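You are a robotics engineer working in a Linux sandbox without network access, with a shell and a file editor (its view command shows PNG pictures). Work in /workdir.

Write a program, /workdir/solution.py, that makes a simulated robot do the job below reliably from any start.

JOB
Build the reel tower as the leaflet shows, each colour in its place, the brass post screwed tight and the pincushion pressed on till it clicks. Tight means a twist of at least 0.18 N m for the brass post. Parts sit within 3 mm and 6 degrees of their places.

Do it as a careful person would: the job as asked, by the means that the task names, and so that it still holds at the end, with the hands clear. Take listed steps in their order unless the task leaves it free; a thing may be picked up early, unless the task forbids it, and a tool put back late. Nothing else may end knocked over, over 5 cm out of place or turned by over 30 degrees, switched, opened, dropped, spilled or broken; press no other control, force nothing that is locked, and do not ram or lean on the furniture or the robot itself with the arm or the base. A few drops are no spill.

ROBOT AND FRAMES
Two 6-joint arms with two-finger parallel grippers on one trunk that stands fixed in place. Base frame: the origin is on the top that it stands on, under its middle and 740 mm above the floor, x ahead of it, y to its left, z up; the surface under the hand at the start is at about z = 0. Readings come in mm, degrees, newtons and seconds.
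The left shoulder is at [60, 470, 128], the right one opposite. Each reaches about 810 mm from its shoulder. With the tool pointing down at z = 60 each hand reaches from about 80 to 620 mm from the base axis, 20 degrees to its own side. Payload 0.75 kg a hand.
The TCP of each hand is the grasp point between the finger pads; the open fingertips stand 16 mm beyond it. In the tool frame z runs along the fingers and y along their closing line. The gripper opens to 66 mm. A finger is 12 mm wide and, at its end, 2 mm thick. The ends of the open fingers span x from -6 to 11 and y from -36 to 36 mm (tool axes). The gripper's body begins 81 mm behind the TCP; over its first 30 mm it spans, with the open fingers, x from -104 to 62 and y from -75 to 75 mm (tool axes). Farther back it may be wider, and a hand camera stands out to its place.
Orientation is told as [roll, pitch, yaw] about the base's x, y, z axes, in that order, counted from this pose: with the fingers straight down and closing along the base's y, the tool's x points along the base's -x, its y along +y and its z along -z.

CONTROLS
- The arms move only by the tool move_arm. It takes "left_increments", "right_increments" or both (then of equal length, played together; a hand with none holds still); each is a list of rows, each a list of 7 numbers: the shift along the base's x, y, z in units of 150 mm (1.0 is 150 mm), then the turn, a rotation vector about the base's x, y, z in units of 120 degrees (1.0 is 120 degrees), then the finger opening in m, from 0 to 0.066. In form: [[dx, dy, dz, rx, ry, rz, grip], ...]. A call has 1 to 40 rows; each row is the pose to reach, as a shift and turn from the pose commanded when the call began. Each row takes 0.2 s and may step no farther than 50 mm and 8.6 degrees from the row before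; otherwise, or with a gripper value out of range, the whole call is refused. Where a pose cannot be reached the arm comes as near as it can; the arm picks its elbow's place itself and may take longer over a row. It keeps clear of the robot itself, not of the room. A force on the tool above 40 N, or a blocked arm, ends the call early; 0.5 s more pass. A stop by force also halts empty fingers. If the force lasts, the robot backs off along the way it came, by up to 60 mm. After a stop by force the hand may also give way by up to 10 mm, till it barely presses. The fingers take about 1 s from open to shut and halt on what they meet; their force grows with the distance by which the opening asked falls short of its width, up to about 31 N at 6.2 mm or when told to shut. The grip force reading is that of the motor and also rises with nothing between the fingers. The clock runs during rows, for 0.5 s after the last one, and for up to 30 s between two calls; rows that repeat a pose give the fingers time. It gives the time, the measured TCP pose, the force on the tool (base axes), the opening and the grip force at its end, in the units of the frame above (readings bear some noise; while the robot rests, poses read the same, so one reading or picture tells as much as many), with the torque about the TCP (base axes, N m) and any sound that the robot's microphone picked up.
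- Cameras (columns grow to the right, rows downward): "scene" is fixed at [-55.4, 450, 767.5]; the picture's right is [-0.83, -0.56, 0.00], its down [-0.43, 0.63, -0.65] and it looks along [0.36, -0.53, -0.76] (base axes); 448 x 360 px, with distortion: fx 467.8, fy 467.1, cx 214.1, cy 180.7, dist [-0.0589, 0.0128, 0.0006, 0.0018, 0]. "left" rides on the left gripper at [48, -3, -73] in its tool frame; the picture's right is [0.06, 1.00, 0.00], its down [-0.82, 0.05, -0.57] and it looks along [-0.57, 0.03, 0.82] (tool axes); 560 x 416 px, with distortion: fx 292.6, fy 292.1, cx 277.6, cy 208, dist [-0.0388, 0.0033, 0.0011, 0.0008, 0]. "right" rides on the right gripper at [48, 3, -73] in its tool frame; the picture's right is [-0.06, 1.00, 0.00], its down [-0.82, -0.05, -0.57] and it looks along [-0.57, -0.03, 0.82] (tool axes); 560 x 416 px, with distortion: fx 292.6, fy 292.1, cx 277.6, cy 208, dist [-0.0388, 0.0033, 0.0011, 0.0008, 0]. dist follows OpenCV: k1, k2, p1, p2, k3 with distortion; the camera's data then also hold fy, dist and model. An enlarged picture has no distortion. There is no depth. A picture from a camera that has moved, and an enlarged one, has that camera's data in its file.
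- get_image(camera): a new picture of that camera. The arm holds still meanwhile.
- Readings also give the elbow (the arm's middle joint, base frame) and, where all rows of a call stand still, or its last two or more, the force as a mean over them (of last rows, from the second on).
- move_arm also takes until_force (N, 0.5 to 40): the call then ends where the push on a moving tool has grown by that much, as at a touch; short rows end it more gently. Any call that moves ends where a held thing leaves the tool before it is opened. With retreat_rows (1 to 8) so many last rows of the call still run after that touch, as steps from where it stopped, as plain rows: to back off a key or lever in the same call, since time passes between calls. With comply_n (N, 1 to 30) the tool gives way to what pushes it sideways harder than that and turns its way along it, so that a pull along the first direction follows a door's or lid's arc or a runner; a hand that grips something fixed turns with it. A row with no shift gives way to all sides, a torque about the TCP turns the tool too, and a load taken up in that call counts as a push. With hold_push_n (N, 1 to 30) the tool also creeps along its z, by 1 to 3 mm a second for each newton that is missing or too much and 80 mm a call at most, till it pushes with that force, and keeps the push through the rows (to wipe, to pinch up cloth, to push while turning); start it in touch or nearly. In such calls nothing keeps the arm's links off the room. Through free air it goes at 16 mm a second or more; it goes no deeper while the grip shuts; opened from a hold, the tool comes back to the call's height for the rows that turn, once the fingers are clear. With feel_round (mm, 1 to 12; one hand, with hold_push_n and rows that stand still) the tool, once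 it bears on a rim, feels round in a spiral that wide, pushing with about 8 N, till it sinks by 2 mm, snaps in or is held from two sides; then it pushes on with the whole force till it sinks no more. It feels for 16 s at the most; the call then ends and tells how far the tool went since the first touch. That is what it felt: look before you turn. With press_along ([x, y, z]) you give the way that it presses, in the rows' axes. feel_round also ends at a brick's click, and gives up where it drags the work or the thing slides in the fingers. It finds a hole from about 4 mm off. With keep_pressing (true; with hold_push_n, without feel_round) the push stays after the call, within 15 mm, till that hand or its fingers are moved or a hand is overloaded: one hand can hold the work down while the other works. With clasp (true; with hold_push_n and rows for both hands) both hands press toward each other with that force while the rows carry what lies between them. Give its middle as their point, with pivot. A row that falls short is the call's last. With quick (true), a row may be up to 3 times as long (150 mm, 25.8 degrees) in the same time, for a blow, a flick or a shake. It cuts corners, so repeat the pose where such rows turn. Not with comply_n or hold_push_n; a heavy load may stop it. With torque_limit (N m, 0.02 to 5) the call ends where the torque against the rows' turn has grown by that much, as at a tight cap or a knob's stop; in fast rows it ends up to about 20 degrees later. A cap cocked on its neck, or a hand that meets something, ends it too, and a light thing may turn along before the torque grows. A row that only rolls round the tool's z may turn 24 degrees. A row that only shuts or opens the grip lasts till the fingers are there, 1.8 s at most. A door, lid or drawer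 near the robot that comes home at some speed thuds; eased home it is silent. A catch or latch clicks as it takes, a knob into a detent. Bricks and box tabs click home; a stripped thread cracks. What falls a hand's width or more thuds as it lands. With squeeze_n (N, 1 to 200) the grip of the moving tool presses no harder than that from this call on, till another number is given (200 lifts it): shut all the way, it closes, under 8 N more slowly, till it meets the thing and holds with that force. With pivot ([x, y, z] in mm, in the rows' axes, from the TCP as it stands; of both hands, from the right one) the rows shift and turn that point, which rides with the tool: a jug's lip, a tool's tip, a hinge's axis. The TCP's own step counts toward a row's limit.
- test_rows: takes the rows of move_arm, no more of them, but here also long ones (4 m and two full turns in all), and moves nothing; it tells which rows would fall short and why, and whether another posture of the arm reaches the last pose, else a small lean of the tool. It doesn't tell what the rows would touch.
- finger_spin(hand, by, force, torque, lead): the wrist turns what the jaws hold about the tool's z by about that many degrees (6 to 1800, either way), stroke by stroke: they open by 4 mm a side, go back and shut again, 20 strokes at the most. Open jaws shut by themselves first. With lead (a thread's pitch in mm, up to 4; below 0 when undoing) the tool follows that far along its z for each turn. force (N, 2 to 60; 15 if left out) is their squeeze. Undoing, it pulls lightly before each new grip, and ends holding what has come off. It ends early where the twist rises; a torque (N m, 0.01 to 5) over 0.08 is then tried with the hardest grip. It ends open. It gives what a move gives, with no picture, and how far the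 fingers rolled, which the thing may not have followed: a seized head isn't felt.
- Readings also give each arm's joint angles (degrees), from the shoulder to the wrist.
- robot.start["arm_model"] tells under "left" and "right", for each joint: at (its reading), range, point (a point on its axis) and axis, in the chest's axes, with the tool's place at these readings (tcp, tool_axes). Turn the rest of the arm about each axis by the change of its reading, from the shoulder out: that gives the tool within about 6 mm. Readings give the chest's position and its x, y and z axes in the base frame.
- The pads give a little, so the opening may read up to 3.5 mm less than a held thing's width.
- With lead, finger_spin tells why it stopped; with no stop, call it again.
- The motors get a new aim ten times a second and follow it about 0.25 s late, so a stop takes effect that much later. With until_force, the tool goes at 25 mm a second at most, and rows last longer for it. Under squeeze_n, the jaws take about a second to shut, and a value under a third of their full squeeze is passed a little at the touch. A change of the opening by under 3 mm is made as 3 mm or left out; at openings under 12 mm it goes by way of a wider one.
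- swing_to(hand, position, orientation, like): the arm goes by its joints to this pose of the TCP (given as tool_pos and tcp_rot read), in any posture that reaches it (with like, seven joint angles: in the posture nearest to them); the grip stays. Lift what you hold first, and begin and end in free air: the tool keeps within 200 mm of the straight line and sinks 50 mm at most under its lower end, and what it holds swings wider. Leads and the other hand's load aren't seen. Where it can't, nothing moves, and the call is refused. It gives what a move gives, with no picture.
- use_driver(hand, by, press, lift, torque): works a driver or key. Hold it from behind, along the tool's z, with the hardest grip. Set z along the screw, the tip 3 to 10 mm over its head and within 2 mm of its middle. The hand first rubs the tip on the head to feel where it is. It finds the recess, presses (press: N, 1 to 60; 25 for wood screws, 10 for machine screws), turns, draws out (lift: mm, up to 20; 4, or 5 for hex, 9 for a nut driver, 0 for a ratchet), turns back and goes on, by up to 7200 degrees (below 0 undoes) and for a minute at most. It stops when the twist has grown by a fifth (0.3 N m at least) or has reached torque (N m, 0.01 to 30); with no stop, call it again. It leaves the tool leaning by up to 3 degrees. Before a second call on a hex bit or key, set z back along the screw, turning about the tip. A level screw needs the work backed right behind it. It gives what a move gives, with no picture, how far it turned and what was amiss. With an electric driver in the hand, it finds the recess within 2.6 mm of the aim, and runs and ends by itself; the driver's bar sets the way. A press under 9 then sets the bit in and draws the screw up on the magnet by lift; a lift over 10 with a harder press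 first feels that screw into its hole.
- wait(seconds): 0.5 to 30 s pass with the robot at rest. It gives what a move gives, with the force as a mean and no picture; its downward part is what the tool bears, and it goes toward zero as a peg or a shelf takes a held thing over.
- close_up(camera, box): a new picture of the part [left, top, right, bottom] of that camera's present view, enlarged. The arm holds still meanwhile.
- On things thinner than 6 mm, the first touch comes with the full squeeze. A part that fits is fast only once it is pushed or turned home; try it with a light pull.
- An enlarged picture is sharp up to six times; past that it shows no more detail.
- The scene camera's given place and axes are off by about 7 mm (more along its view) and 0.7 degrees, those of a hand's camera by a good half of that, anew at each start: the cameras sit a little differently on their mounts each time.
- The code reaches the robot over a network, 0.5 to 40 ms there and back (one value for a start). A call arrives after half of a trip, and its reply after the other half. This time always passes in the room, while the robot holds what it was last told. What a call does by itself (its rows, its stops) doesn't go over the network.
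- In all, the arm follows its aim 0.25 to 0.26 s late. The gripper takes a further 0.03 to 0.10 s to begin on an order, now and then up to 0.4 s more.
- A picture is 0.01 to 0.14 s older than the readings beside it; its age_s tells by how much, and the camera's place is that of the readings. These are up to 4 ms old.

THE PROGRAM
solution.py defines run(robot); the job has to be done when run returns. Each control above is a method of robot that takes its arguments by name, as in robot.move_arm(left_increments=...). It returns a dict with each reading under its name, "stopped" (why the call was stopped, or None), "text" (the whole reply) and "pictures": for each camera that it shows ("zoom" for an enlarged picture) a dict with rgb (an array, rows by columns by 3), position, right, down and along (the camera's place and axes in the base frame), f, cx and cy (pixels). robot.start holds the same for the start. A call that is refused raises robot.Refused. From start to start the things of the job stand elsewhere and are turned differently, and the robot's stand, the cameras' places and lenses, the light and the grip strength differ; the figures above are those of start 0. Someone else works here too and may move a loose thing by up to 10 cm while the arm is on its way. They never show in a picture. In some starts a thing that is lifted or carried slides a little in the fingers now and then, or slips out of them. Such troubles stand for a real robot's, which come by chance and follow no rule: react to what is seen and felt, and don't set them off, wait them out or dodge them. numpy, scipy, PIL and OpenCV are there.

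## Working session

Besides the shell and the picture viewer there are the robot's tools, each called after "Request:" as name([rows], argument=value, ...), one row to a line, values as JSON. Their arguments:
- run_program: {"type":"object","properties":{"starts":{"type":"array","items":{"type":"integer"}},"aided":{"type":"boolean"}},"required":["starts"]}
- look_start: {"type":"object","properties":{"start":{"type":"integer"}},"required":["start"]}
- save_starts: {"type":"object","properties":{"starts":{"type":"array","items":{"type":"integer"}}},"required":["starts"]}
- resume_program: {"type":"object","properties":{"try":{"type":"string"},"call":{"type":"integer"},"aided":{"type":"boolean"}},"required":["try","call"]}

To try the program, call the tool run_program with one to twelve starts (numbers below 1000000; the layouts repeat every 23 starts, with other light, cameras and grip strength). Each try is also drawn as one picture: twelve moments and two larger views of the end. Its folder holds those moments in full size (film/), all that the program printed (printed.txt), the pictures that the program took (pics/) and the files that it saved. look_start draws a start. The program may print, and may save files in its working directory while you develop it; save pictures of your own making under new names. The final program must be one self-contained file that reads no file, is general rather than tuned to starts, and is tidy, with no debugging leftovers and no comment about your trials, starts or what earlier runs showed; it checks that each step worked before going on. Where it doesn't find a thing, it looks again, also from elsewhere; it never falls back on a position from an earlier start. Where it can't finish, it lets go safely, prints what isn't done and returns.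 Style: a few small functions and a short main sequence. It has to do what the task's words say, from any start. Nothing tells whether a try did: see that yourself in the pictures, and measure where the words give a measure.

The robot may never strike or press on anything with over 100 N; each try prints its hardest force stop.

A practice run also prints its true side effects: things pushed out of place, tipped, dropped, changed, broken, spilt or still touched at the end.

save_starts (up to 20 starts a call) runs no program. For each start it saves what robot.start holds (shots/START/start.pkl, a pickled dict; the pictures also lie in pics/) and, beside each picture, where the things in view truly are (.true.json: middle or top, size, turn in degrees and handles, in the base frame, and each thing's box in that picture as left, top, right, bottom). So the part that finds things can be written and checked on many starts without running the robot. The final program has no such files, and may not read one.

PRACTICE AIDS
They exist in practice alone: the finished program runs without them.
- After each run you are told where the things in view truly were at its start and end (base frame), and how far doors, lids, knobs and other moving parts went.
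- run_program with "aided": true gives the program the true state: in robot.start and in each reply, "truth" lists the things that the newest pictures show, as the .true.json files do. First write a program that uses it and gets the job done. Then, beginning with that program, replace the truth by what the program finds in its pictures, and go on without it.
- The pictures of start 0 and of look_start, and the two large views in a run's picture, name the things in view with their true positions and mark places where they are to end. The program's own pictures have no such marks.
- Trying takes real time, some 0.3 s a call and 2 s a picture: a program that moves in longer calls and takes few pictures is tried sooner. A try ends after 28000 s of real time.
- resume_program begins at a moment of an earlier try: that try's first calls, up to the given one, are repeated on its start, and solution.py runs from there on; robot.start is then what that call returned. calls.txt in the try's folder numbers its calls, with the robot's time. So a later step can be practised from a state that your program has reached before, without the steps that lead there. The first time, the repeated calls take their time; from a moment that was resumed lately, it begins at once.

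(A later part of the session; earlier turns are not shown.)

```bash
cd /workdir && cat dev/common.py dev/exp8.py dev/rec.py build.sh dev/sec.sh dev/util.py dev/off.py; cat runs/021_start13/printed.txt | tail; ls runs
```

```text
np.set_printoptions(precision=2,suppress=True,linewidth=200)
import time as _time
SHOTS=[];T0=_time.process_time();ROBOT_=[]
def draw(view,items,s=1,label='',others=()):
    im=cv2.resize(view.rgb.clip(0,255).astype('u1'),None,fx=s,fy=s,interpolation=cv2.INTER_CUBIC)
    for k,(shape,frame) in enumerate(items):
        sc=EdgeScan(view,shape,frame,1,list(others)+items[:k]+items[k+1:])
        ok=(sc.strength*(abs(sc.place)*sc.step<max(.25*sc.scale,.8))).max(1)>.25 if len(sc.pixels) else []
        for p,k in zip(sc.pixels,ok): cv2.circle(im,tuple(((p*s+(s-1)/2)*16).round().astype(int).tolist()),18,(0,255,0) if k else (255,0,255),-1,cv2.LINE_AA,4)
    cv2.putText(im,label,(3,16),0,.55,(0,255,255),2)
    return im
def shot(view,items=(),label='',others=()):
    SHOTS.append(label);cv2.imwrite(f'v{len(SHOTS):03d}.jpg',draw(view,list(items),1,f'{len(SHOTS)} {label}',others)[...,::-1]);return len(SHOTS)
FOLLOWS=[];FITS=[]
_view_of=Arm.view_of
def _tagged(self,picture):
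    v=_view_of(self,picture);v.n=self.robot.n;v.w=self.width;return v
Arm.view_of=_tagged
def out(*a): open('dev.txt','a').write(' '.join(str(x) for x in a)+'\n')
def note(what,*a):
    if what=='follow':
        arm,q,d,free=a;FOLLOWS.append((arm.side,q,d,free,arm.joints.copy(),arm.give.copy(),arm.robot.n))
    elif what=='guess': pass
    elif what=='line_up': out('    line',a[0],round(a[1],1))
    elif what=='refit':
        part,views,others,before,s=a
        FITS.append((len(SHOTS)+1,part.name,[(v.n,v.frame,v.occluders[0][1],v.w) for v in views],before,part.frame,s))
        out(f'   v{shot(views[-1],[(part.kind.shape,part.frame)],part.name,others)}',part.name,f'{s:.2f}',difference(before,part.frame).round(1))
    elif what=='inspect':
        part,views,frame,w=a
        out(f'   v{shot(views[0])},v{shot(views[1],[(part.kind.shape,frame)],part.name)} inspect',part.name,f'{w:.2f}',difference(part.frame,frame).round(1))
    elif what=='found': out('   found',a[0].name,round(a[1],2),a[0].middle.round(),a[0].frame[:3,2])
    elif what=='plan':
        tag,part,p=a
        out('  plan',tag,part.name,round(p.cost,1),*(() if p.arm is None else (p.arm.side,round(angle_between(p.grip[:3,2],-Z)*np.sign(.01-p.grip[2,0])),p.arm.joints_for(p.start@p.grip).round(),p.arm.joints_for(p.goal@p.grip).round(),'at',part.middle.round(),part.frame[:3,2])))
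    elif what=='step':
        B,steps,seat=a;r=B.right.robot
        out('==',seat.part.name,'try',seat.tries,'#',r.n,'t',max(x.reply['clock'] for x in B.arms),'cpu',round(_time.process_time()-T0));checkpoint(B,steps)
    elif what=='foot': out(f'   v{shot(a[0],[(FOOT.shape,a[1])],"foot")} foot',round(a[2],2),a[1][:3,3],a[3])
    elif what=='say': say(*a)
    elif what=='look': out('   v',shot(a[0].look(a[1]),[],a[2]))
    elif what=='calibrated': pass
    else: out(what,*a)
def checkpoint(B,steps):
    parts=[(p.frame,p.last,p.loose) for p in B.parts]
    arms=[{**a.__dict__,'robot':None,'held':a.held and B.parts.index(a.held),'lens':{**a.lens,'rgb':a.lens['rgb']}} for a in B.arms]
    import gzip;pickle.dump((parts,arms,[s.tries for st in steps for s in st]),gzip.open(f'ck{B.right.robot.n}.pkl','wb',1))
def restore(robot,path):
    import gzip;parts,arms,tries=pickle.load(gzip.open(path,'rb'))
    global Arm
    A=Arm;Arm=lambda *a:A.__new__(A);B=Bench(robot);Arm=A;steps=leaflet_steps(B);B.surveyed=True
    for p,x in zip(B.parts,parts): p.frame,p.last,p.loose=x
    for a,d in zip(B.arms,arms): a.__dict__.update(d);a.robot=robot;a.held=None if a.held is None else B.parts[a.held]
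    for s,t in zip([s for st in steps for s in st],tries): s.tries=t
    if robot: robot.n=int(path.split('ck')[-1][:-4])
    return B,steps
def say(arm,tag,r=None):
    r=r or arm.reply;s=arm.side
    out('  ',tag,'#',arm.robot.n,'t',r['clock'],'F',r[s+'_contact_force'],'w',r[s+'_grip_width'],r[s+'_finger_force'],r['stopped'] or '',{k:v for k,v in r.items() if not k.startswith(('left','right','chest')) and k not in('clock','text','pictures','stopped','truth')} or '')
final_run=run
def body(robot): final_run(robot)
def run(robot):
    robot=Rec(robot)
    try: body(robot)
    except Exception:
        import traceback;out(traceback.format_exc());raise
    finally: robot.save();pickle.dump(FOLLOWS,open('follows.pkl','wb'));pickle.dump(FITS,open('fits.pkl','wb'));out('END cpu',round(_time.process_time()-T0))
def body(robot):
    bench=Bench(robot);steps=leaflet_steps(bench)
    try:
        calibrate(bench);survey(bench);build2(bench,steps,[0,2,3,4])
    except Trouble as t: print('stop',t)
    bench.park(*bench.arms)
def build2(bench,steps,ks):
    keep=[steps[k] for k in ks];global checkpoint
    ck=checkpoint;checkpoint=lambda B,s:ck(B,steps)
    build(bench,keep)
import pickle, time as _time
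class Rec:
    """development wrapper: logs every call"""
    def __init__(s,robot):
        s.r=robot; s.start=robot.start; s.Refused=robot.Refused; s.log=[]; s.n=0
        s.log.append(dict(n=0,name='start',args={},res=s._strip(robot.start)))
    def _strip(s,res):
        o={k:v for k,v in res.items() if k not in('pictures','text')}
        o['text']=res.get('text','')
        o['pictures']={c:{a:b for a,b in p.items() if a!='rgb'} for c,p in res.get('pictures',{}).items()}
        return o
    def __getattr__(s,name):
        f=getattr(s.r,name)
        def call(**kw):
            s.n+=1
            t=_time.time()
            res=f(**kw)
            s.log.append(dict(n=s.n,name=name,args=kw,res=s._strip(res),dt=_time.time()-t))
            return res
        return call
    def save(s):
        pickle.dump(s.log,open('log.pkl','wb'))
#!/bin/bash
# usage: build.sh extra.py...   (development build)
cat src/[a-y]_*.py dev/rec.py "$@" > solution.py
python3 -m py_compile solution.py
#!/bin/bash
# usage: sec.sh rundir 'start pattern' nlines
grep -v '^    line' runs/$1/dev.txt | grep -m1 -A${3:-40} -- "$2" | sed -E 's/ +/ /g; s/\[ /[/g; s/peg for the/peg/; s/-0\. /0 /g; s/-0\.\]/0]/' | cut -c1-${4:-150}
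import json,glob,pickle,numpy as np,cv2
from PIL import Image
np.set_printoptions(precision=2,suppress=True,linewidth=200)
def rundir(n): return sorted(glob.glob(f'/workdir/runs/{n}*'))[0]
def load(run,n,cam='*'):
    d=run if '/' in run else rundir(run)
    f=sorted(glob.glob(f'{d}/pics/{n:03d}_{cam}.png'))[0]
    p=json.load(open(f[:-4]+'.json'))
    p={k:(np.array(v) if isinstance(v,list) else v) for k,v in p.items()}
    p['rgb']=np.array(Image.open(f).convert('RGB'))
    return p
def rectify(pic,z,x0,x1,y0,y1,s):
    # top view, x up, y left
    xs=np.arange(x1,x0,-1/s);ys=np.arange(y1,y0,-1/s)
    X,Y=np.meshgrid(xs,ys,indexing='ij')
    P=np.stack([X,Y,np.full_like(X,z)],-1)-pic['position']
    d=P@pic['along'];a=P@pic['right']/d;b=P@pic['down']/d
    if 'dist' in pic:
        k1,k2,p1,p2,k3=pic['dist'];r=a*a+b*b;g=1+k1*r+k2*r*r
        a,b=a*g+2*p1*a*b+p2*(r+2*a*a),b*g+p1*(r+2*b*b)+2*p2*a*b
    u=pic['cx']+pic['f']*a;v=pic['cy']+pic.get('fy',pic['f'])*b
    return cv2.remap(pic['rgb'],u.astype('f4'),v.astype('f4'),cv2.INTER_CUBIC)
def loadlog(run):
    d=run if '/' in run else rundir(run)
    log=pickle.load(open(d+'/log.pkl','rb'))
    fs=[f for f in sorted(glob.glob(d+'/pics/*.png'),key=lambda f:int(f.split('/')[-1].split('_')[0])) if not f.split('/')[-1].startswith('000')]
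    k=0;state=log[0]['res']
    for l in log[1:]:
        if 'right_tool_pos' in l['res']: state=l['res']
        l['state']=state
        if l['name'] in('get_image','close_up'):
            l['file']=fs[k];k+=1
    return log
def picof(l):
    p=dict(list(l['res']['pictures'].values())[0]);p['rgb']=np.array(Image.open(l['file']).convert('RGB'));return p
def sheet(ims,cols=4,scale=1.,out='/workdir/pics/m1.png',labels=None):
    from PIL import ImageDraw
    ims=[Image.open(i).convert('RGB') if isinstance(i,str) else Image.fromarray(np.clip(i,0,255).astype('u1')) for i in ims]
    ims=[i.resize((int(i.width*scale),int(i.height*scale)),Image.LANCZOS) for i in ims]
    w=max(i.width for i in ims);h=max(i.height for i in ims)
    M=Image.new('RGB',(w*cols,h*((len(ims)+cols-1)//cols)))
    for k,i in enumerate(ims):
        if labels: ImageDraw.Draw(i).text((3,3),str(labels[k]),fill=(0,255,0),font_size=14)
        M.paste(i,((k%cols)*w,(k//cols)*h))
    M.save(out)
def vs(run,ns,cols=4,scale=.75,out='/workdir/pics/m1.png'):
    d=run if '/' in run else rundir(run)
    sheet([f'{d}/v{n:03d}.jpg' for n in ns],cols,scale,out)
"""offline helpers on top of src"""
import sys,glob,os; sys.path.insert(0,'/workdir/dev')
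exec(''.join(open(f).read() for f in sorted(glob.glob('/workdir/src/[a-y]_*.py'))))
from util import *
def fake(log,d):
    class R: start=dict(log[0]['res'])
    R.start['pictures']={c:dict(p,rgb=np.array(Image.open(f'{d}/pics/000_{c}.png').convert('RGB'))) for c,p in R.start['pictures'].items()}
    return R
def viewof(arm,l):
    arm.take_readings(l['state'],np.array(l['state'][arm.side+'_joint angles'])[[0,1,3,4,5,6]])
    return arm.view_of(picof(l))
def draw(view,items,s=1):
    im=cv2.resize(view.rgb.clip(0,255).astype('u1'),None,fx=s,fy=s,interpolation=cv2.INTER_CUBIC)
    for shape,frame in items:
        sc=EdgeScan(view,shape,frame,1)
        ok=(sc.strength*(abs(sc.place)*sc.step<max(.25*sc.scale,.8))).max(1)>.25 if len(sc.pixels) else []
        for p,k in zip(sc.pixels,ok): cv2.circle(im,tuple(((p*s+(s-1)/2)*16).round().astype(int).tolist()),18,(0,255,0) if k else (255,0,255),-1,cv2.LINE_AA,4)
    return im
def plane(view,O,U,V,ur,vr,s,grid=5):
    a,b=np.meshgrid(np.arange(*ur,1/s),np.arange(*vr,1/s)[::-1])
    im=view.colours(view.project(O+a[...,None]*U+b[...,None]*V)).clip(0,255).astype('u1');H,W=a.shape
    for u in range(int(np.ceil(ur[0]/grid))*grid,int(ur[1]),grid):
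        for v in range(int(np.ceil(vr[0]/grid))*grid,int(vr[1]),grid):
            c=(int(round((u-ur[0])*s)),int(round(H-1-(v-vr[0])*s)))
            cv2.circle(im,c,2 if u%10==0 and v%10==0 else 1,(255,0,0) if u==0 or v==0 else (0,255,255),-1)
            if u==0 and v%10==0: cv2.putText(im,str(v),(0,c[1]+4),0,.45,(0,255,0))
    return im
def note(*a): pass
def survey_of(d):
    P,F,E=pickle.load(open(d+'/survey.pkl','rb'))
    return [View(p,fr,[(fingers(66,1.5),t)],g) for p,fr,t,g in P],F
def bench_at(run,n):
    import gzip
    d=rundir(run);cks=sorted(int(f.split('ck')[-1][:-4]) for f in glob.glob(d+'/ck*.pkl'));k=max([c for c in cks if c<=n] or cks[:1])
    parts,arms,tries=pickle.load(gzip.open(f'{d}/ck{k}.pkl','rb'))
    global Arm
    A=Arm;Arm=lambda *a:A.__new__(A);B=Bench(None);Arm=A;steps=leaflet_steps(B);B.surveyed=True
    for p,x in zip(B.parts,parts): p.frame,p.last,p.loose=x[:3]
    for a,dd in zip(B.arms,arms): a.__dict__.update(dd);a.held=None if a.held is None else B.parts[a.held]
    return B,steps
def view_at(B,log,n):
    l=[l for l in log if l['n']==n][0];arm=getattr(B,l['args']['camera']);arm.drift=np.eye(4)
    return arm,viewof(arm,l)
002_start1
004_start0
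005_start0
006_start0
007_start0
007_start1
007_start2
007_start3
008_start3
009_start0
010_start0
011_start0
012_start0
013_start0
014_start0
015_start0
016_start0
017_start0
018_start10
019_start12
019_start13
019_start15
019_start16
019_start18
019_start2
019_start20
019_start22
019_start5
019_start6
019_start7
019_start9
020_start0
020_start2
020_start7
020_start9
021_start13
021_start2
021_start20
021_start6
021_start7
021_start9
```

```bash
cd /workdir && free -m; nproc; (dmesg 2>/dev/null | tail -5); cat /sys/fs/cgroup/memory.max /sys/fs/cgroup/memory.peak /sys/fs/cgroup/memory.events 2>/dev/null; ls -la runs/021_start13 runs/021_start13/pics | head -70; df -h /workdir | tail -1
```

```text
               total        used        free      shared  buff/cache   available
Mem:            3984         352        3498          13         358        3632
Swap:              0           0           0
2
runs/021_start13:
total 2556
drwxr-xr-x  4 agent agent    4096 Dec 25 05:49 .
drwxr-xr-x 43 agent agent    4096 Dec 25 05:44 ..
-rw-r--r--  1 agent agent    1452 Jan  1  1970 calls.txt
-rw-r--r--  1 agent agent    1461 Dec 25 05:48 dev.txt
drwxr-xr-x  2 agent agent    4096 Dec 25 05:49 film
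-rw-r--r--  1 agent agent 1195745 Jan  1  1970 film.png
drwxr-xr-x  2 agent agent    4096 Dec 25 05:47 pics
-rw-r--r--  1 agent agent       0 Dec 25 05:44 printed.txt
-rw-r--r--  1 agent agent   96099 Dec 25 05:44 solution.py
-rw-r--r--  1 agent agent   68635 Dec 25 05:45 v001.jpg
-rw-r--r--  1 agent agent   68652 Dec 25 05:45 v002.jpg
-rw-r--r--  1 agent agent   68643 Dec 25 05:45 v003.jpg
-rw-r--r--  1 agent agent   68640 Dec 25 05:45 v004.jpg
-rw-r--r--  1 agent agent   68145 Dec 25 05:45 v005.jpg
-rw-r--r--  1 agent agent   59551 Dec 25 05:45 v006.jpg
-rw-r--r--  1 agent agent   56031 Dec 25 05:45 v007.jpg
-rw-r--r--  1 agent agent   56663 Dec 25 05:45 v008.jpg
-rw-r--r--  1 agent agent   57390 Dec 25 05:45 v009.jpg
-rw-r--r--  1 agent agent   57800 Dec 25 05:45 v010.jpg
-rw-r--r--  1 agent agent   59136 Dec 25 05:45 v011.jpg
-rw-r--r--  1 agent agent   57522 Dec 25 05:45 v012.jpg
-rw-r--r--  1 agent agent   79325 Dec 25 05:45 v013.jpg
-rw-r--r--  1 agent agent   74479 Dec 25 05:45 v014.jpg
-rw-r--r--  1 agent agent   73394 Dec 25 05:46 v015.jpg
-rw-r--r--  1 agent agent   73013 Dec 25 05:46 v016.jpg
-rw-r--r--  1 agent agent   72960 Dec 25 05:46 v017.jpg
-rw-r--r--  1 agent agent   72504 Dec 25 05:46 v018.jpg
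-rw-r--r--  1 agent agent   71859 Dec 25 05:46 v019.jpg

runs/021_start13/pics:
total 11544
drwxr-xr-x 2 agent agent   4096 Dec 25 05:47 .
drwxr-xr-x 4 agent agent   4096 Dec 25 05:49 ..
-rw-r--r-- 1 agent agent    273 Jan  1  1970 000_left.json
-rw-r--r-- 1 agent agent 372216 Jan  1  1970 000_left.png
-rw-r--r-- 1 agent agent    273 Jan  1  1970 000_right.json
-rw-r--r-- 1 agent agent 310900 Jan  1  1970 000_right.png
-rw-r--r-- 1 agent agent    275 Jan  1  1970 000_scene.json
-rw-r--r-- 1 agent agent 235824 Jan  1  1970 000_scene.png
-rw-r--r-- 1 agent agent    274 Jan  1  1970 006_right.json
-rw-r--r-- 1 agent agent 323239 Jan  1  1970 006_right.png
-rw-r--r-- 1 agent agent    274 Jan  1  1970 008_right.json
-rw-r--r-- 1 agent agent 323439 Jan  1  1970 008_right.png
-rw-r--r-- 1 agent agent    195 Jan  1  1970 011_zoom.json
-rw-r--r-- 1 agent agent 289297 Jan  1  1970 011_zoom.png
-rw-r--r-- 1 agent agent    197 Jan  1  1970 013_zoom.json
-rw-r--r-- 1 agent agent 280296 Jan  1  1970 013_zoom.png
-rw-r--r-- 1 agent agent    197 Jan  1  1970 016_zoom.json
-rw-r--r-- 1 agent agent 278414 Jan  1  1970 016_zoom.png
-rw-r--r-- 1 agent agent    196 Jan  1  1970 018_zoom.json
-rw-r--r-- 1 agent agent 282391 Jan  1  1970 018_zoom.png
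-rw-r--r-- 1 agent agent    197 Jan  1  1970 021_zoom.json
-rw-r--r-- 1 agent agent 281276 Jan  1  1970 021_zoom.png
-rw-r--r-- 1 agent agent    198 Jan  1  1970 023_zoom.json
-rw-r--r-- 1 agent agent 282075 Jan  1  1970 023_zoom.png
-rw-r--r-- 1 agent agent    195 Jan  1  1970 026_zoom.json
-rw-r--r-- 1 agent agent 279270 Jan  1  1970 026_zoom.png
-rw-r--r-- 1 agent agent    273 Jan  1  1970 030_left.json
-rw-r--r-- 1 agent agent 374372 Jan  1  1970 030_left.png
-rw-r--r-- 1 agent agent    197 Jan  1  1970 032_zoom.json
-rw-r--r-- 1 agent agent 361305 Jan  1  1970 032_zoom.png
-rw-r--r-- 1 agent agent    198 Jan  1  1970 036_zoom.json
-rw-r--r-- 1 agent agent 358395 Jan  1  1970 036_zoom.png
-rw-r--r-- 1 agent agent    194 Jan  1  1970 040_zoom.json
-rw-r--r-- 1 agent agent 355605 Jan  1  1970 040_zoom.png
-rw-r--r-- 1 agent agent    195 Jan  1  1970 044_zoom.json
-rw-r--r-- 1 agent agent 356470 Jan  1  1970 044_zoom.png
-rw-r--r-- 1 agent agent    195 Jan  1  1970 048_zoom.json
/dev/vda        252G  2.8G   79G   4% /
```

```bash
cd /workdir && for s in 9 7 2 6; do echo "#### $s"; grep -E 'twist|stroke at|rolled|== brass|TROUBLE' runs/021_start$s/dev.txt | sed -E 's/ +/ /g; s/\[ /[/g' | cut -c1-190; done
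```

```text
#### 9
== brass post try 0 # 247 t 391.5 cpu 105
== brass post try 1 # 267 t 429.1 cpu 110
 stroke at [1.77 -1.38 1.51] # 287 t 464.8 F [2.8, 5.7, -1.7] w 25.4 11.5 
 rolled 145 [-0.22, 0.16, 0.03] [-1.38 -0.85 0.88] # 288 t 475.7 F [2.7, 7.3, 0.2] w 25.4 12.1 
 stroke at [0.72 0.28 -0.31] # 294 t 484.8 F [-4.0, -8.5, -0.4] w 25.4 11.1 
 rolled 144 [-0.09, -0.08, 0.04] [2.63 0.37 -2.18] # 295 t 497.3 F [-0.4, -0.3, 2.9] w 24.7 12.1 
 stroke at [0.5 -0.32 -0.43] # 304 t 508.7 F [3.4, 4.6, 0.8] w 25.4 10.7 
 rolled 145 [0.22, -0.07, 0.04] [-0.75 -1.31 -0.72] # 305 t 518.7 F [0.4, -0.2, -0.1] w 25.4 11.0 
 stroke at [0.11 0.49 -0.59] # 311 t 527.4 F [-4.3, -7.6, -0.2] w 25.4 11.3 
 rolled 145 [0.15, -0.06, 0.05] [2.64 0.78 -1.94] # 312 t 538.4 F [-0.4, -2.6, 3.1] w 25.4 11.3 
 stroke at [-0.09 0.89 1.34] # 319 t 548.5 F [-3.0, -5.0, 0.0] w 25.4 11.2 
 rolled 145 [-0.05, -0.1, 0.02] [2.03 1.57 0.47] # 320 t 560.4 F [0.1, -2.1, -0.4] w 25.4 11.1 
 stroke at [0.21 0.98 0.01] # 326 t 569.4 F [-3.9, -7.6, 0.7] w 25.4 11.5 
 rolled -121 [0.07, -0.07, 0.0] [0.73 1.38 0.1 ] # 327 t 571.5 F [-1.6, -2.4, -1.1] w 25.4 10.7 stopped in row 4 (right hand): the torque grew by the amount asked; the commanded pose is now 
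 twist 0.01 [62.7 33.8 51.6 -2.9 95.9 -119.5] 25.2
 twist 0.08 [62.7 33.9 51.5 -2.9 96. -118.4] 25.2
 twist 0.11 [62.7 33.9 51.5 -2.9 95.9 -117.3] 25.2
 twist 0.16 [62.7 33.9 51.4 -2.9 96. -116. ] 25.2
 twist 0.11 [62.6 33.9 51.4 -2.8 96. -114.5] 25.2
 twist 0.15 [62.7 33.9 51.4 -2.9 96.1 -113. ] 25.2
 twist 0.17 [62.7 33.9 51.4 -3. 96.1 -111.4] 25.2
 twist 0.14 [62.6 33.9 51.4 -2.9 96.1 -110. ] 25.2
 twist 0.19 [62.6 33.9 51.5 -2.9 96. -108.8] 25.2
 twist 0.22 [62.6 34. 51.3 -2.9 96.1 -107.2] 25.2
 twist 0.25 [62.6 33.9 51.4 -2.9 96.1 -105.8] 25.2
 twist 0.27 [62.7 34. 51.3 -3.1 96.3 -104.4] 25.2
 twist 0.24 [62.7 33.9 51.4 -2.9 96.1 -103.2] 25.2
 twist 0.29 [62.7 33.8 51.6 -2.9 95.9 -101.5] 25.2
 twist 0.33 [62.6 33.7 51.7 -2.9 95.8 -100.4] 25.2
 twist 0.31 [62.7 33.8 51.6 -2.9 95.9 -99. ] 25.2
 twist 0.31 [62.7 33.8 51.6 -2.9 96. -97.3] 25.2
 twist 0.3 [62.7 33.8 51.5 -2.9 96.2 -96. ] 25.2
 twist 0.37 [62.7 33.7 51.7 -2.9 95.9 -94.8] 25.2
#### 7
== brass post try 0 # 301 t 450.1 cpu 94
== brass post try 1 # 320 t 483.5 cpu 98
 stroke at [-0.49 -1.31 -0.91] # 336 t 506.7 F [4.1, 4.9, -0.6] w 23.3 13.8 
 rolled 144 [-0.07, -0.04, 0.04] [-0.18 -0.51 -1.54] # 337 t 519.6 F [4.2, 4.7, 0.4] w 23.3 13.1 
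 stroke at [-2.15 -1.61 0.92] # 344 t 529.9 F [-1.2, -1.2, 0.1] w 25.4 9.7 
 rolled 145 [0.22, 0.01, 0.05] [-1.35 -1.81 0.49] # 345 t 542.4 F [-1.6, -1.3, -0.2] w 25.4 9.9 
 stroke at [-0.15 -0.12 0.42] # 352 t 552.4 F [-1.6, -3.7, 0.7] w 25.4 9.5 
 rolled 145 [-0.05, -0.01, 0.01] [2.16 0.97 -1.18] # 353 t 563.7 F [-0.1, -0.7, 3.1] w 25.4 10.4 
 stroke at [-1.64 -1.01 1.12] # 359 t 572.7 F [2.8, 3.2, 0.1] w 25.4 9.8 
 rolled 145 [-0.18, 0.13, 0.09] [-1.94 -0.61 0.8 ] # 360 t 580.8 F [3.6, 6.3, 4.5] w 25.4 9.6 
 stroke at [-0.14 0.08 -0.58] # 366 t 590.0 F [-3.1, -4.5, 0.2] w 25.4 9.9 
 rolled 144 [-0.13, 0.03, 0.05] [2.65 0.27 -1.68] # 367 t 603.7 F [-1.1, -2.0, 2.6] w 25.4 9.8 
 stroke at [-2.34 -0.41 1.52] # 373 t 612.4 F [0.5, 1.9, 0.2] w 25.4 10.0 
 rolled -121 [0.2, -0.11, 0.0] [-2.14 -0.21 1.31] # 374 t 614.7 F [-0.9, -2.3, -0.9] w 25.4 10.0 stopped in row 4 (right hand): the torque grew by the amount asked; the commanded pose is now
 twist 0.03 [59.3 21.3 72.2 0.6 85.8 -120. ] 25.0
 twist 0.13 [59.3 21.3 72.2 0.6 85.8 -119.1] 25.0
 twist 0.14 [59.3 21.3 72.2 0.6 85.8 -117.6] 25.0
 twist 0.12 [59.3 21.3 72.2 0.7 85.8 -116.3] 25.0
 twist 0.17 [59.3 21.3 72.2 0.7 85.8 -115.1] 25.0
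 twist 0.22 [59.3 21.3 72.2 0.6 85.8 -113.5] 25.0
 twist 0.19 [59.3 21.2 72.3 0.7 85.7 -112.2] 25.0
 twist 0.2 [59.3 21.2 72.3 0.7 85.7 -110.7] 25.0
 twist 0.26 [59.3 21.2 72.3 0.7 85.7 -109.1] 25.0
 twist 0.23 [59.3 21.2 72.3 0.7 85.6 -108.1] 25.0
 twist 0.28 [59.3 21.2 72.3 0.8 85.7 -106.8] 25.0
 twist 0.27 [59.2 21.2 72.3 0.8 85.6 -105.2] 25.0
 twist 0.28 [59.2 21.2 72.3 0.8 85.7 -103.9] 25.0
 twist 0.31 [59.2 21.2 72.3 0.9 85.6 -102.6] 25.0
 twist 0.33 [59.2 21.2 72.3 0.9 85.6 -101.3] 25.0
 twist 0.36 [59.2 21.2 72.4 1. 85.6 -99.9] 25.0
#### 2
== brass post try 0 # 247 t 366.6 cpu 90
== brass post try 1 # 269 t 406.1 cpu 95
 stroke at [1.65 -1.25 2.41] # 287 t 428.6 F [4.2, 6.4, -2.0] w 25.0 13.5 
 rolled 143 [0.01, 0.05, 0.05] [-1.46 -1.33 2.12] # 288 t 441.7 F [1.4, 1.4, -1.2] w 24.8 13.3 
 stroke at [0.24 -0.35 0.62] # 294 t 449.3 F [-1.2, -1.3, 2.3] w 25.5 10.1 
 rolled 145 [-0.13, -0.01, 0.01] [2.75 1.44 -1.64] # 295 t 460.0 F [0.9, 1.0, 8.1] w 25.2 13.1 
 stroke at [0.95 1.65 2.34] # 303 t 469.2 F [-3.1, -2.5, -0.5] w 25.5 10.5 
 rolled 145 [0.06, -0.16, 0.05] [1.74 3.46 1.68] # 304 t 478.2 F [1.0, 0.4, 0.4] w 25.5 10.3 
 stroke at [-1.17 -0.64 -1.91] # 310 t 485.8 F [-0.2, 0.4, 2.7] w 25.5 12.5 
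 rolled 144 [0.06, -0.08, 0.04] [0.54 -0.76 -2.98] # 311 t 496.5 F [0.0, -0.7, 5.9] w 25.5 12.4 
 stroke at [0.04 -0.54 -0.67] # 319 t 505.7 F [2.3, 3.9, 1.0] w 25.5 12.7 
 rolled 144 [0.07, -0.18, 0.06] [-0.57 -0.53 -1.85] # 320 t 518.9 F [0.1, 0.2, -0.3] w 25.5 12.4 
 stroke at [0.34 1.36 1.02] # 326 t 526.6 F [-3.6, -6.3, 0.5] w 25.5 10.5 
 rolled -140 [0.06, 0.05, -0.05] [1.04 0.86 0.63] # 327 t 527.6 F [-0.2, 1.3, 0.4] w 25.5 10.7 stopped in row 3 (right hand): the torque grew by the amount asked; the commanded pose is now t
 twist 0.02 [55. 13.6 83. 0.4 84.2 -138.8] 25.0
 twist 0.01 [55. 13.6 83.1 0.4 84.2 -136.9] 25.0
 twist 0.01 [55. 13.6 83.1 0.4 84.2 -135.6] 25.0
 twist 0.08 [55. 13.6 83.1 0.3 84.2 -134.5] 25.0
 twist 0.11 [55. 13.6 83.1 0.3 84.2 -133.4] 25.0
 twist 0.15 [55. 13.6 83.1 0.3 84.1 -131.8] 25.0
 twist 0.16 [55. 13.6 83.2 0.4 84.1 -130.4] 25.0
 twist 0.16 [55.1 13.6 83.2 0.2 84.1 -129.1] 25.0
 twist 0.16 [55.1 13.6 83.2 0.2 84.1 -127.8] 25.0
 twist 0.21 [55.1 13.5 83.2 0.3 84.1 -126.6] 25.0
 twist 0.25 [55. 13.5 83.2 0.3 84.1 -124.8] 25.0
 twist 0.23 [55. 13.5 83.2 0.3 84.1 -123.9] 25.0
 twist 0.27 [55.1 13.5 83.2 0.2 84.1 -122.1] 25.0
 twist 0.28 [55.1 13.5 83.2 0.2 84.1 -121.1] 25.0
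 twist 0.33 [55.1 13.5 83.2 0.2 84.1 -119.5] 25.0
 twist 0.33 [55.1 13.5 83.2 0.2 84.1 -118.3] 25.0
 twist 0.32 [55.1 13.6 83.2 0.2 84.2 -116.8] 25.0
 twist 0.36 [55.1 13.6 83. 0.2 84.2 -115.3] 25.2
#### 6
== brass post try 0 # 307 t 546.9 cpu 118
== brass post try 1 # 329 t 587.4 cpu 126
== brass post try 2 # 349 t 621.5 cpu 130
 stroke at [1.54 -1.25 4.62] # 366 t 647.4 F [3.3, 3.8, -2.8] w 25.4 13.1 
 rolled 143 [-0.09, -0.02, 0.06] [0.04 -1.65 3.91] # 367 t 659.9 F [-0.1, 1.4, -2.0] w 25.4 13.1 
 stroke at [0.13 0.46 0.81] # 375 t 670.8 F [3.4, 4.0, 1.5] w 25.4 12.7 
 rolled 145 [0.07, -0.01, 0.02] [0.11 0.16 -0.41] # 376 t 685.1 F [1.2, 2.0, 1.8] w 25.4 12.4 
 stroke at [0.04 0.66 0.82] # 382 t 694.1 F [-3.6, -4.0, 0.2] w 25.4 12.0 
 rolled 145 [0.03, 0.0, 0.07] [1.72 1.97 -0.68] # 383 t 706.2 F [1.9, 0.7, 4.4] w 25.4 12.0 
 stroke at [-0.26 -0.24 0.53] # 392 t 718.3 F [-1.4, -1.9, -0.3] w 25.4 12.0 
 rolled 145 [-0.07, -0.04, 0.04] [0.23 -0.44 -1.07] # 393 t 730.9 F [0.2, 0.3, 5.5] w 25.4 12.5 
 stroke at [-0.56 0.25 1.12] # 399 t 739.9 F [-2.2, -4.2, -0.5] w 25.4 12.3 
 rolled 144 [-0.22, -0.01, 0.05] [1.41 1.47 -0.2 ] # 400 t 750.8 F [0.9, 0.6, 3.9] w 25.4 12.1 
 stroke at [-0.17 -0.35 0.11] # 407 t 760.8 F [-2.5, -1.3, 1.7] w 25.4 11.9 
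 rolled -135 [0.13, -0.12, -0.11] [0.33 0.06 -0.17] # 408 t 762.1 F [-1.9, -1.9, -3.6] w 25.4 12.6 stopped in row 3 (right hand): the torque grew by the amount asked; the commanded pose is n
 twist 0.03 [55.3 12.7 84.7 1.5 81.8 -134.1] 25.0
 twist 0.01 [55.3 12.7 84.7 1.5 81.9 -132.2] 25.0
 twist 0.05 [55.3 12.7 84.7 1.4 81.9 -130.9] 25.0
 twist 0.06 [55.3 12.7 84.7 1.4 81.9 -129.8] 25.0
 twist 0.16 [55.3 12.7 84.7 1.4 81.8 -128.9] 25.0
 twist 0.12 [55.3 12.7 84.7 1.5 81.8 -127.4] 25.0
 twist 0.2 [55.3 12.7 84.7 1.5 81.8 -126.1] 25.0
 twist 0.19 [55.3 12.7 84.7 1.5 81.9 -124.9] 25.0
 twist 0.21 [55.3 12.7 84.7 1.5 81.9 -123.5] 25.0
 twist 0.26 [55.3 12.7 84.7 1.4 81.8 -122.1] 25.0
 twist 0.22 [55.3 12.7 84.7 1.5 81.8 -120.7] 25.0
 twist 0.26 [55.3 12.7 84.7 1.6 81.9 -119. ] 25.0
 twist 0.26 [55.3 12.7 84.8 1.6 81.8 -117.8] 25.0
 twist 0.33 [55.3 12.7 84.7 1.5 81.9 -116.3] 25.0
 twist 0.28 [55.3 12.7 84.7 1.5 81.8 -115.2] 25.0
 twist 0.29 [55.3 12.7 84.8 1.4 81.8 -113.7] 25.0
 twist 0.35 [55.3 12.6 84.8 1.4 81.7 -112.3] 25.0
```

```bash
cd /workdir && dev/sec.sh 021_start20 '== brass post' 150 190
```

```text
== brass post try 0 # 255 t 417.7 cpu 78
 v79,v80 inspect brass post 0.68 [2.6 -4. -1.5 0 -0.8 0.4]
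 plan brass post 77.5 right 108 [51. 48. 57. -27. 76. 60.] [34. 37. 75. -9. 85. 152.] at [462. -87. 22.] [1. -0.02 0.07]
 v81 brass post 0.96 [0.5 3.1 -0.8 0 -0.5 -0.2]
 gripped # 267 t 467.0 F [-2.9, -4.1, 0.8] w 25.0 32.8 
 v82 brass post 0.94 [-0.8 -0.7 2.4 0.1 0.2 0.1]
 home 2 left 0.6 # 274 t 477.6 F [4.0, 3.0, 9.5] w 25.0 32.7 
 v83 brass post 0.71 [-0.1 0.5 -1. -0.2 0.1 -0.8]
== brass post try 1 # 279 t 483.2 cpu 161
 v84,v85 inspect brass post 0.64 [1.7 3.9 -2.4 -4.1 1.8 0.1]
 plan brass post 27.6 right -56 [22. 18. 111. 38. 35. -70.] [-27. 18. 123. 27. 91. 22.] at [455. -221. 21.] [-0.4 -0.91 0.08]
 v86 brass post 0.89 [-0.3 0.9 1.3 0. 0 0. ]
 gripped # 287 t 506.1 F [-5.7, -2.1, 2.1] w 25.0 33.4 
 v87 brass post 0.84 [1.2 0.3 0.7 -0.5 -0.3 -0.3]
 home 2 left -0.3 # 294 t 518.6 F [-3.7, 1.5, 4.5] w 25.0 33.1 
 v88 brass post 0.89 [0.6 -0.5 -0.7 -0.2 -0.3 0 ]
== brass post try 2 # 299 t 523.3 cpu 170
 v89,v90 inspect brass post 0.59 [1.1 -0.4 -2.6 0.5 0.3 0. ]
 plan brass post 0.2 right 0 [-1. -15. 142. 1. 54. 1.] [55. 13. 84. 1. 83. -3.] at [277. -468. 36.] [0. 0 1.]
 v91 brass post 0.92 [-0.2 -0.6 1.4 0 0 0 ]
 gripped # 306 t 535.4 F [-0.9, 0.5, 4.3] w 25.0 32.7 
 v92 foot 1.00 [0. -0.2 -0.3 0 0 0 ]
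 v93 brass post 0.91 [0.5 0.9 1.9 -0.1 -0.7 0.1]
 v94 column 0.88 [-0.1 0.2 0.1 -0.8 -0.3 0 ]
 push 0 sunk 6.4 off [0.1 0.7 -6.4] # 314 t 545.5 F [-1.3, -2.2, -0.6] w 25.0 32.7 
 home 0 left -1.1 # 315 t 546.4 F [4.7, 6.6, -1.3] w 25.0 32.4 
 stroke at [3.41 -4.06 5.67] # 317 t 549.8 F [0.6, 0.6, 0.6] w 0.0 16.6 
TROUBLE the brass post does not get tight
== brass post try 3 # 322 t 555.5 cpu 172
 v95,v96 inspect brass post 0.08 [-7.3 7.8 63.9 -156.8 87. -1.1]
 found brass post 0.57 [285. -122. 153.] [-0.09 -0.03 1. ]
 v97,v98 inspect brass post 0.62 [-0.4 1.4 1.7 0.2 -0.7 0 ]
 plan brass post 0.6 right 0 [59. 9. 91. -4. 77. 47.] [55. 14. 83. 0. 84. -2.] at [284. -120. 155.] [-0.1 -0.03 0.99]
 v99 brass post 0.94 [0.6 -1.5 0.6 0.1 0.2 0.1]
 gripped # 337 t 580.1 F [-0.6, -0.3, 1.9] w 25.0 33.0 
 v100 foot 0.70 [0.1 -0.6 -0.7 0 0 -0.1]
 v101 brass post 0.87 [-0.7 0.1 1.9 0.1 0.1 0. ]
 v102 column 0.23 [0. 0. 0. -0.1 0.1 0 ]
 push 0 sunk -3.0 off [0.2 1. 3. ] # 343 t 587.8 F [-2.4, -4.1, 11.8] w 25.0 33.2 
 push 7 sunk -3.0 off [0.4 1.5 3. ] # 344 t 589.2 F [-0.6, -2.9, 7.2] w 25.0 33.2 
 v 103
 v104 foot 0.73 [0.1 0.2 0.1 0. 0 0. ]
 v105 brass post 0.92 [0 -0.1 0.1 -0.3 0.1 0 ]
 v106 column 0.31 [0.3 -0.3 0 0.9 1.1 -0.1]
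 push 0 sunk -3.2 off [0.8 1.7 3.2] # 351 t 595.1 F [-3.4, -3.5, 11.9] w 25.0 32.9 
 push 7 sunk -3.3 off [0.9 1.9 3.3] # 352 t 596.5 F [-2.3, -2.7, 3.9] w 25.0 33.2 
 v 107
 v108 foot 0.68 [-0.2 0.3 0.2 0. 0 -0.1]
 v109 brass post 0.93 [-0.3 -0.5 0.1 -0.7 0.5 0. ]
 v110 column 0.24 [0 0 0 0.1 0 0 ]
 push 0 sunk -3.0 off [1.1 2.4 3. ] # 359 t 602.1 F [-3.0, -3.1, 11.4] w 25.0 33.2 
 push 7 sunk -3.1 off [1.1 2.3 3.1] # 360 t 603.5 F [-2.0, -3.2, 5.0] w 25.0 32.5 
 v 111
 v112 foot 0.69 [-0.2 -0.3 0. 0 0 0. ]
 v113 brass post 0.93 [-0.1 -0.2 0 -0.4 0.2 0. ]
 v114 column 0.21 [0. -0.1 0 0.2 0.1 0. ]
 push 0 sunk -2.9 off [1.1 1. 2.9] # 369 t 611.4 F [-2.5, -2.0, 13.8] w 25.0 33.2 
 push 7 sunk -2.9 off [1.4 1.4 2.9] # 370 t 612.8 F [-1.9, -3.5, 7.6] w 25.0 33.2 
 v 115
 v116 foot 0.67 [0.2 0.2 0 0 -0.1 0.1]
 v117 brass post 0.93 [-0.3 -0.4 0. -0.7 0.4 0. ]
 v118 column 0.22 [0. 0. 0. -0.1 0 0 ]
 push 0 sunk -2.8 off [1.3 3.1 2.8] # 380 t 621.6 F [-2.5, -3.1, 9.4] w 25.0 33.0 
 push 7 sunk -2.9 off [1.3 3.1 2.9] # 381 t 622.9 F [-2.0, -2.2, 5.3] w 25.0 33.1 
 v 119
 v120 foot 0.60 [0 0.2 -0.1 0. 0 -0.1]
 v121 brass post 0.91 [-0.5 -0.8 0.1 -1.3 0.9 0. ]
 v122 column 0.21 [0.1 0 0. 0 0.4 0. ]
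 push 0 sunk -3.2 off [0.1 0.3 3.2] # 389 t 630.1 F [-2.7, -2.1, 12.3] w 25.0 33.0 
 push 7 sunk -3.3 off [0.2 0.6 3.3] # 390 t 631.4 F [-0.8, -0.6, 7.1] w 25.0 32.9 
 v 123
TROUBLE the brass post does not go in
 v124 brass post 0.32 [2.2 0.4 -0.5 0 -1.9 0 ]
 v125 brass post 0.26 [-0.5 3.8 1.5 3.2 2.3 0.2]
 v126 brass post 0.34 [-0.5 -0.9 -1.2 1.7 -0.8 0.1]
 v127 brass post 0.29 [-0.3 0.9 -1.1 0.7 1.5 0.2]
 v128 brass post 0.26 [-2.1 -1.1 -1.2 -2. 2.3 0. ]
 v129 brass post 0.34 [1.1 0.8 0.2 3.6 -1.3 0.6]
 v130 brass post 0.27 [0.1 -0.5 -1.7 0.5 -1.1 0. ]
 v131 brass post 0.28 [2.2 2.1 -0.4 2. -1.9 0 ]
 v132 brass post 0.26 [2.1 1.5 -0.5 1.9 -3.4 0 ]
 v133 brass post 0.35 [0.9 -0.3 -0.1 -2. -0.7 -0.5]
 v134 brass post 0.39 [-1.2 -0.6 -0.8 1.4 -2.4 0. ]
 v135 brass post 0.31 [-1. -0.3 0.3 -1.7 3.2 0. ]
 v136 brass post 0.23 [0 0 -1.4 0.6 -0.2 -0.1]
 v137 brass post 0.22 [-0.8 -0.1 -1.4 0.2 -1.2 0.1]
 v138 brass post 0.22 [-0.5 0.1 -1.1 0. 1. -0.1]
 v139 brass post 0.33 [0.2 -0.5 -2.3 -1.3 0.3 -0.5]
 v140 brass post 0.47 [-2. -1.6 -0.7 -0.1 -0.6 -0.1]
 v141 brass post 0.40 [0.7 0.7 2.1 1. -1.7 0 ]
 v142 brass post 0.26 [-0.8 -0.1 3.3 -2.3 4.4 0. ]
 v143 brass post 0.21 [0.8 1.5 -2.4 1.4 -0.7 -0.4]
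 v144 brass post 0.21 [-1.3 -0.3 -0.2 0 1.1 -0.2]
 v145 brass post 0.52 [-1.6 -1.3 -2. -1.8 2.4 -0.3]
 v146 brass post 0.46 [1.7 0.3 0.4 0.6 -2.3 -0.5]
 v147 brass post 0.52 [0. -0.1 -3.1 -1.5 2.4 -0.1]
 v148 brass post 0.24 [1.9 0.7 1.5 0.1 -0.9 0.3]
 v149 brass post 0.15 [-1.4 -1. 0.1 -0.5 0.9 0 ]
 v150 brass post 0.25 [-0.5 -0.4 0.3 0.5 -0.8 0 ]
 v151 brass post 0.46 [-4.7 -2.3 -0.7 -0.7 1.9 -0.1]
 v152 brass post 0.36 [-4.7 -1.8 -0.4 -0.4 1.6 0. ]
 v153 brass post 0.33 [-4.7 -2.2 -0.9 -0.6 2.3 -0.2]
 v154 brass post 0.35 [-2.8 -1.5 -1.8 -0.7 3.1 -0.2]
 v155 brass post 0.34 [-3.7 -1.3 -0.4 -0.1 2.6 -0.1]
 v156 brass post 0.31 [-4.8 -1.9 -1.2 -1. 3.3 -0.1]
 v157 brass post 0.16 [0.8 0.1 0 1.4 -2.7 0.1]
 v158 brass post 0.24 [-1.7 -1.4 1.8 -2.8 2.6 0.5]
 v159 brass post 0.35 [0.7 1.2 1.3 0.9 0.1 -0.3]
 v160 brass post 0.26 [-2.8 -2.2 -2.9 -1.8 3.8 -0.2]
 v161 brass post 0.31 [-5.4 -2.9 -1.2 -1.5 3.9 -0.1]
 v162 brass post 0.25 [-0.2 -1.3 -1.5 -0.2 0.7 0. ]
 v163 brass post 0.35 [-4. -1.4 2.3 0.3 1.7 -0.6]
 v164 brass post 0.27 [2.5 1.1 -0.6 1.7 -3.6 0.2]
 v165 brass post 0.40 [-0.8 -0.3 1.8 1.9 -1.6 -0.4]
 v166 brass post 0.34 [-1.9 -3.1 -2.6 -3.1 4.4 -0.8]
 v167 brass post 0.37 [2.8 -1.6 -0.1 -1.6 -2.4 -1.3]
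 v168 brass post 0.22 [1.8 0.4 0.3 2.1 -2.9 0.7]
 v169 brass post 0.28 [-2.1 -0.7 1.2 0.7 1.2 -0.9]
 v170 brass post 0.34 [-2.7 0. 1.4 1.4 1.7 -1.8]
 v171 brass post 0.34 [-1. -0.2 0.9 0.6 0.3 -0.6]
 v172 brass post 0.30 [1.3 -0.3 1.2 1.2 -3.4 -0.4]
 v173 brass post 0.41 [-1.5 -2.4 0.9 -0.4 -0.7 -0.7]
 v174 brass post 0.19 [-2.8 -1.2 -3.7 -2. 5.6 0.7]
 v175 brass post 0.30 [-1.2 0.9 0.2 -0.6 2.8 -1. ]
 v176 brass post 0.27 [2.8 1.6 -1.6 1.5 -2.5 -0.1]
 v177 brass post 0.36 [-2.1 -0.9 -0.1 1.3 -1.9 -0.2]
 home 2 left 3.5 # 404 t 654.0 F [-4.6, -3.1, 14.3] w 25.0 33.0 
 v178 brass post 0.18 [0.2 -0.3 1.7 0. -0.3 0 ]
== brass post try 4 # 409 t 659.2 cpu 186
 v179,v180 inspect brass post 0.18 [-2.5 4.1 58.4 173.5 41.4 1.2]
gone red reel
 found red reel 0.46 [198. -243. 21.] [0.34 0.93 -0.12]
 found brass post 0.28 [316. -338. 25.] [-0.79 -0.57 -0.21]
 v181,v182 inspect brass post 0.42 [0. 0 1.6 1.4 -0.5 -3.9]
 v183,v184 inspect brass post 0.44 [0.2 0.2 -0.1 0. -0.1 0.1]
 plan brass post 46.8 right -90 [26. -4. 135. 4. 37. -6.] [28. 25. 94. 0. 62. 35.] at [316. -336. 26.] [-0.83 -0.51 -0.23]
 v185 brass post 0.97 [0.1 -0.2 1.4 0.6 -1. 0 ]
 gripped # 426 t 698.5 F [0.3, -0.1, 2.6] w 20.3 32.8 
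 v186 brass post 0.38 [0.1 -0.2 0.2 0 -0.5 1.9]
 v187 brass post 0.32 [1.4 -0.2 -1.5 0.3 3.5 -0.4]
 v188 brass post 0.35 [0.1 0.2 1.4 0 1. -0.3]
 v189 brass post 0.39 [0.9 -0.5 0.7 0.2 1.4 0. ]
 v190 brass post 0.36 [-0.3 -0.5 0.3 0.2 1.8 0. ]
 v191 brass post 0.38 [2.1 -0.1 2. 0.3 5.5 0.2]
 v192 brass post 0.82 [0.1 1. -1.8 0.5 9.8 0.2]
 v193 brass post 0.28 [-0.9 0. -0.9 0.2 2. 0.3]
 v194 brass post 0.36 [-3.5 0.5 1.4 0 -0.5 0.1]
 v195 brass post 0.22 [2.4 -0.2 1.5 0.5 4. 0.4]
 v196 brass post 0.26 [0.1 -0.3 1.2 0.6 6.5 0. ]
 v197 brass post 0.28 [-1.3 0.6 -3.1 0.1 2.8 0.7]
 v198 brass post 0.21 [-1. 0.1 -0.5 -0.3 -1.9 1.1]
```

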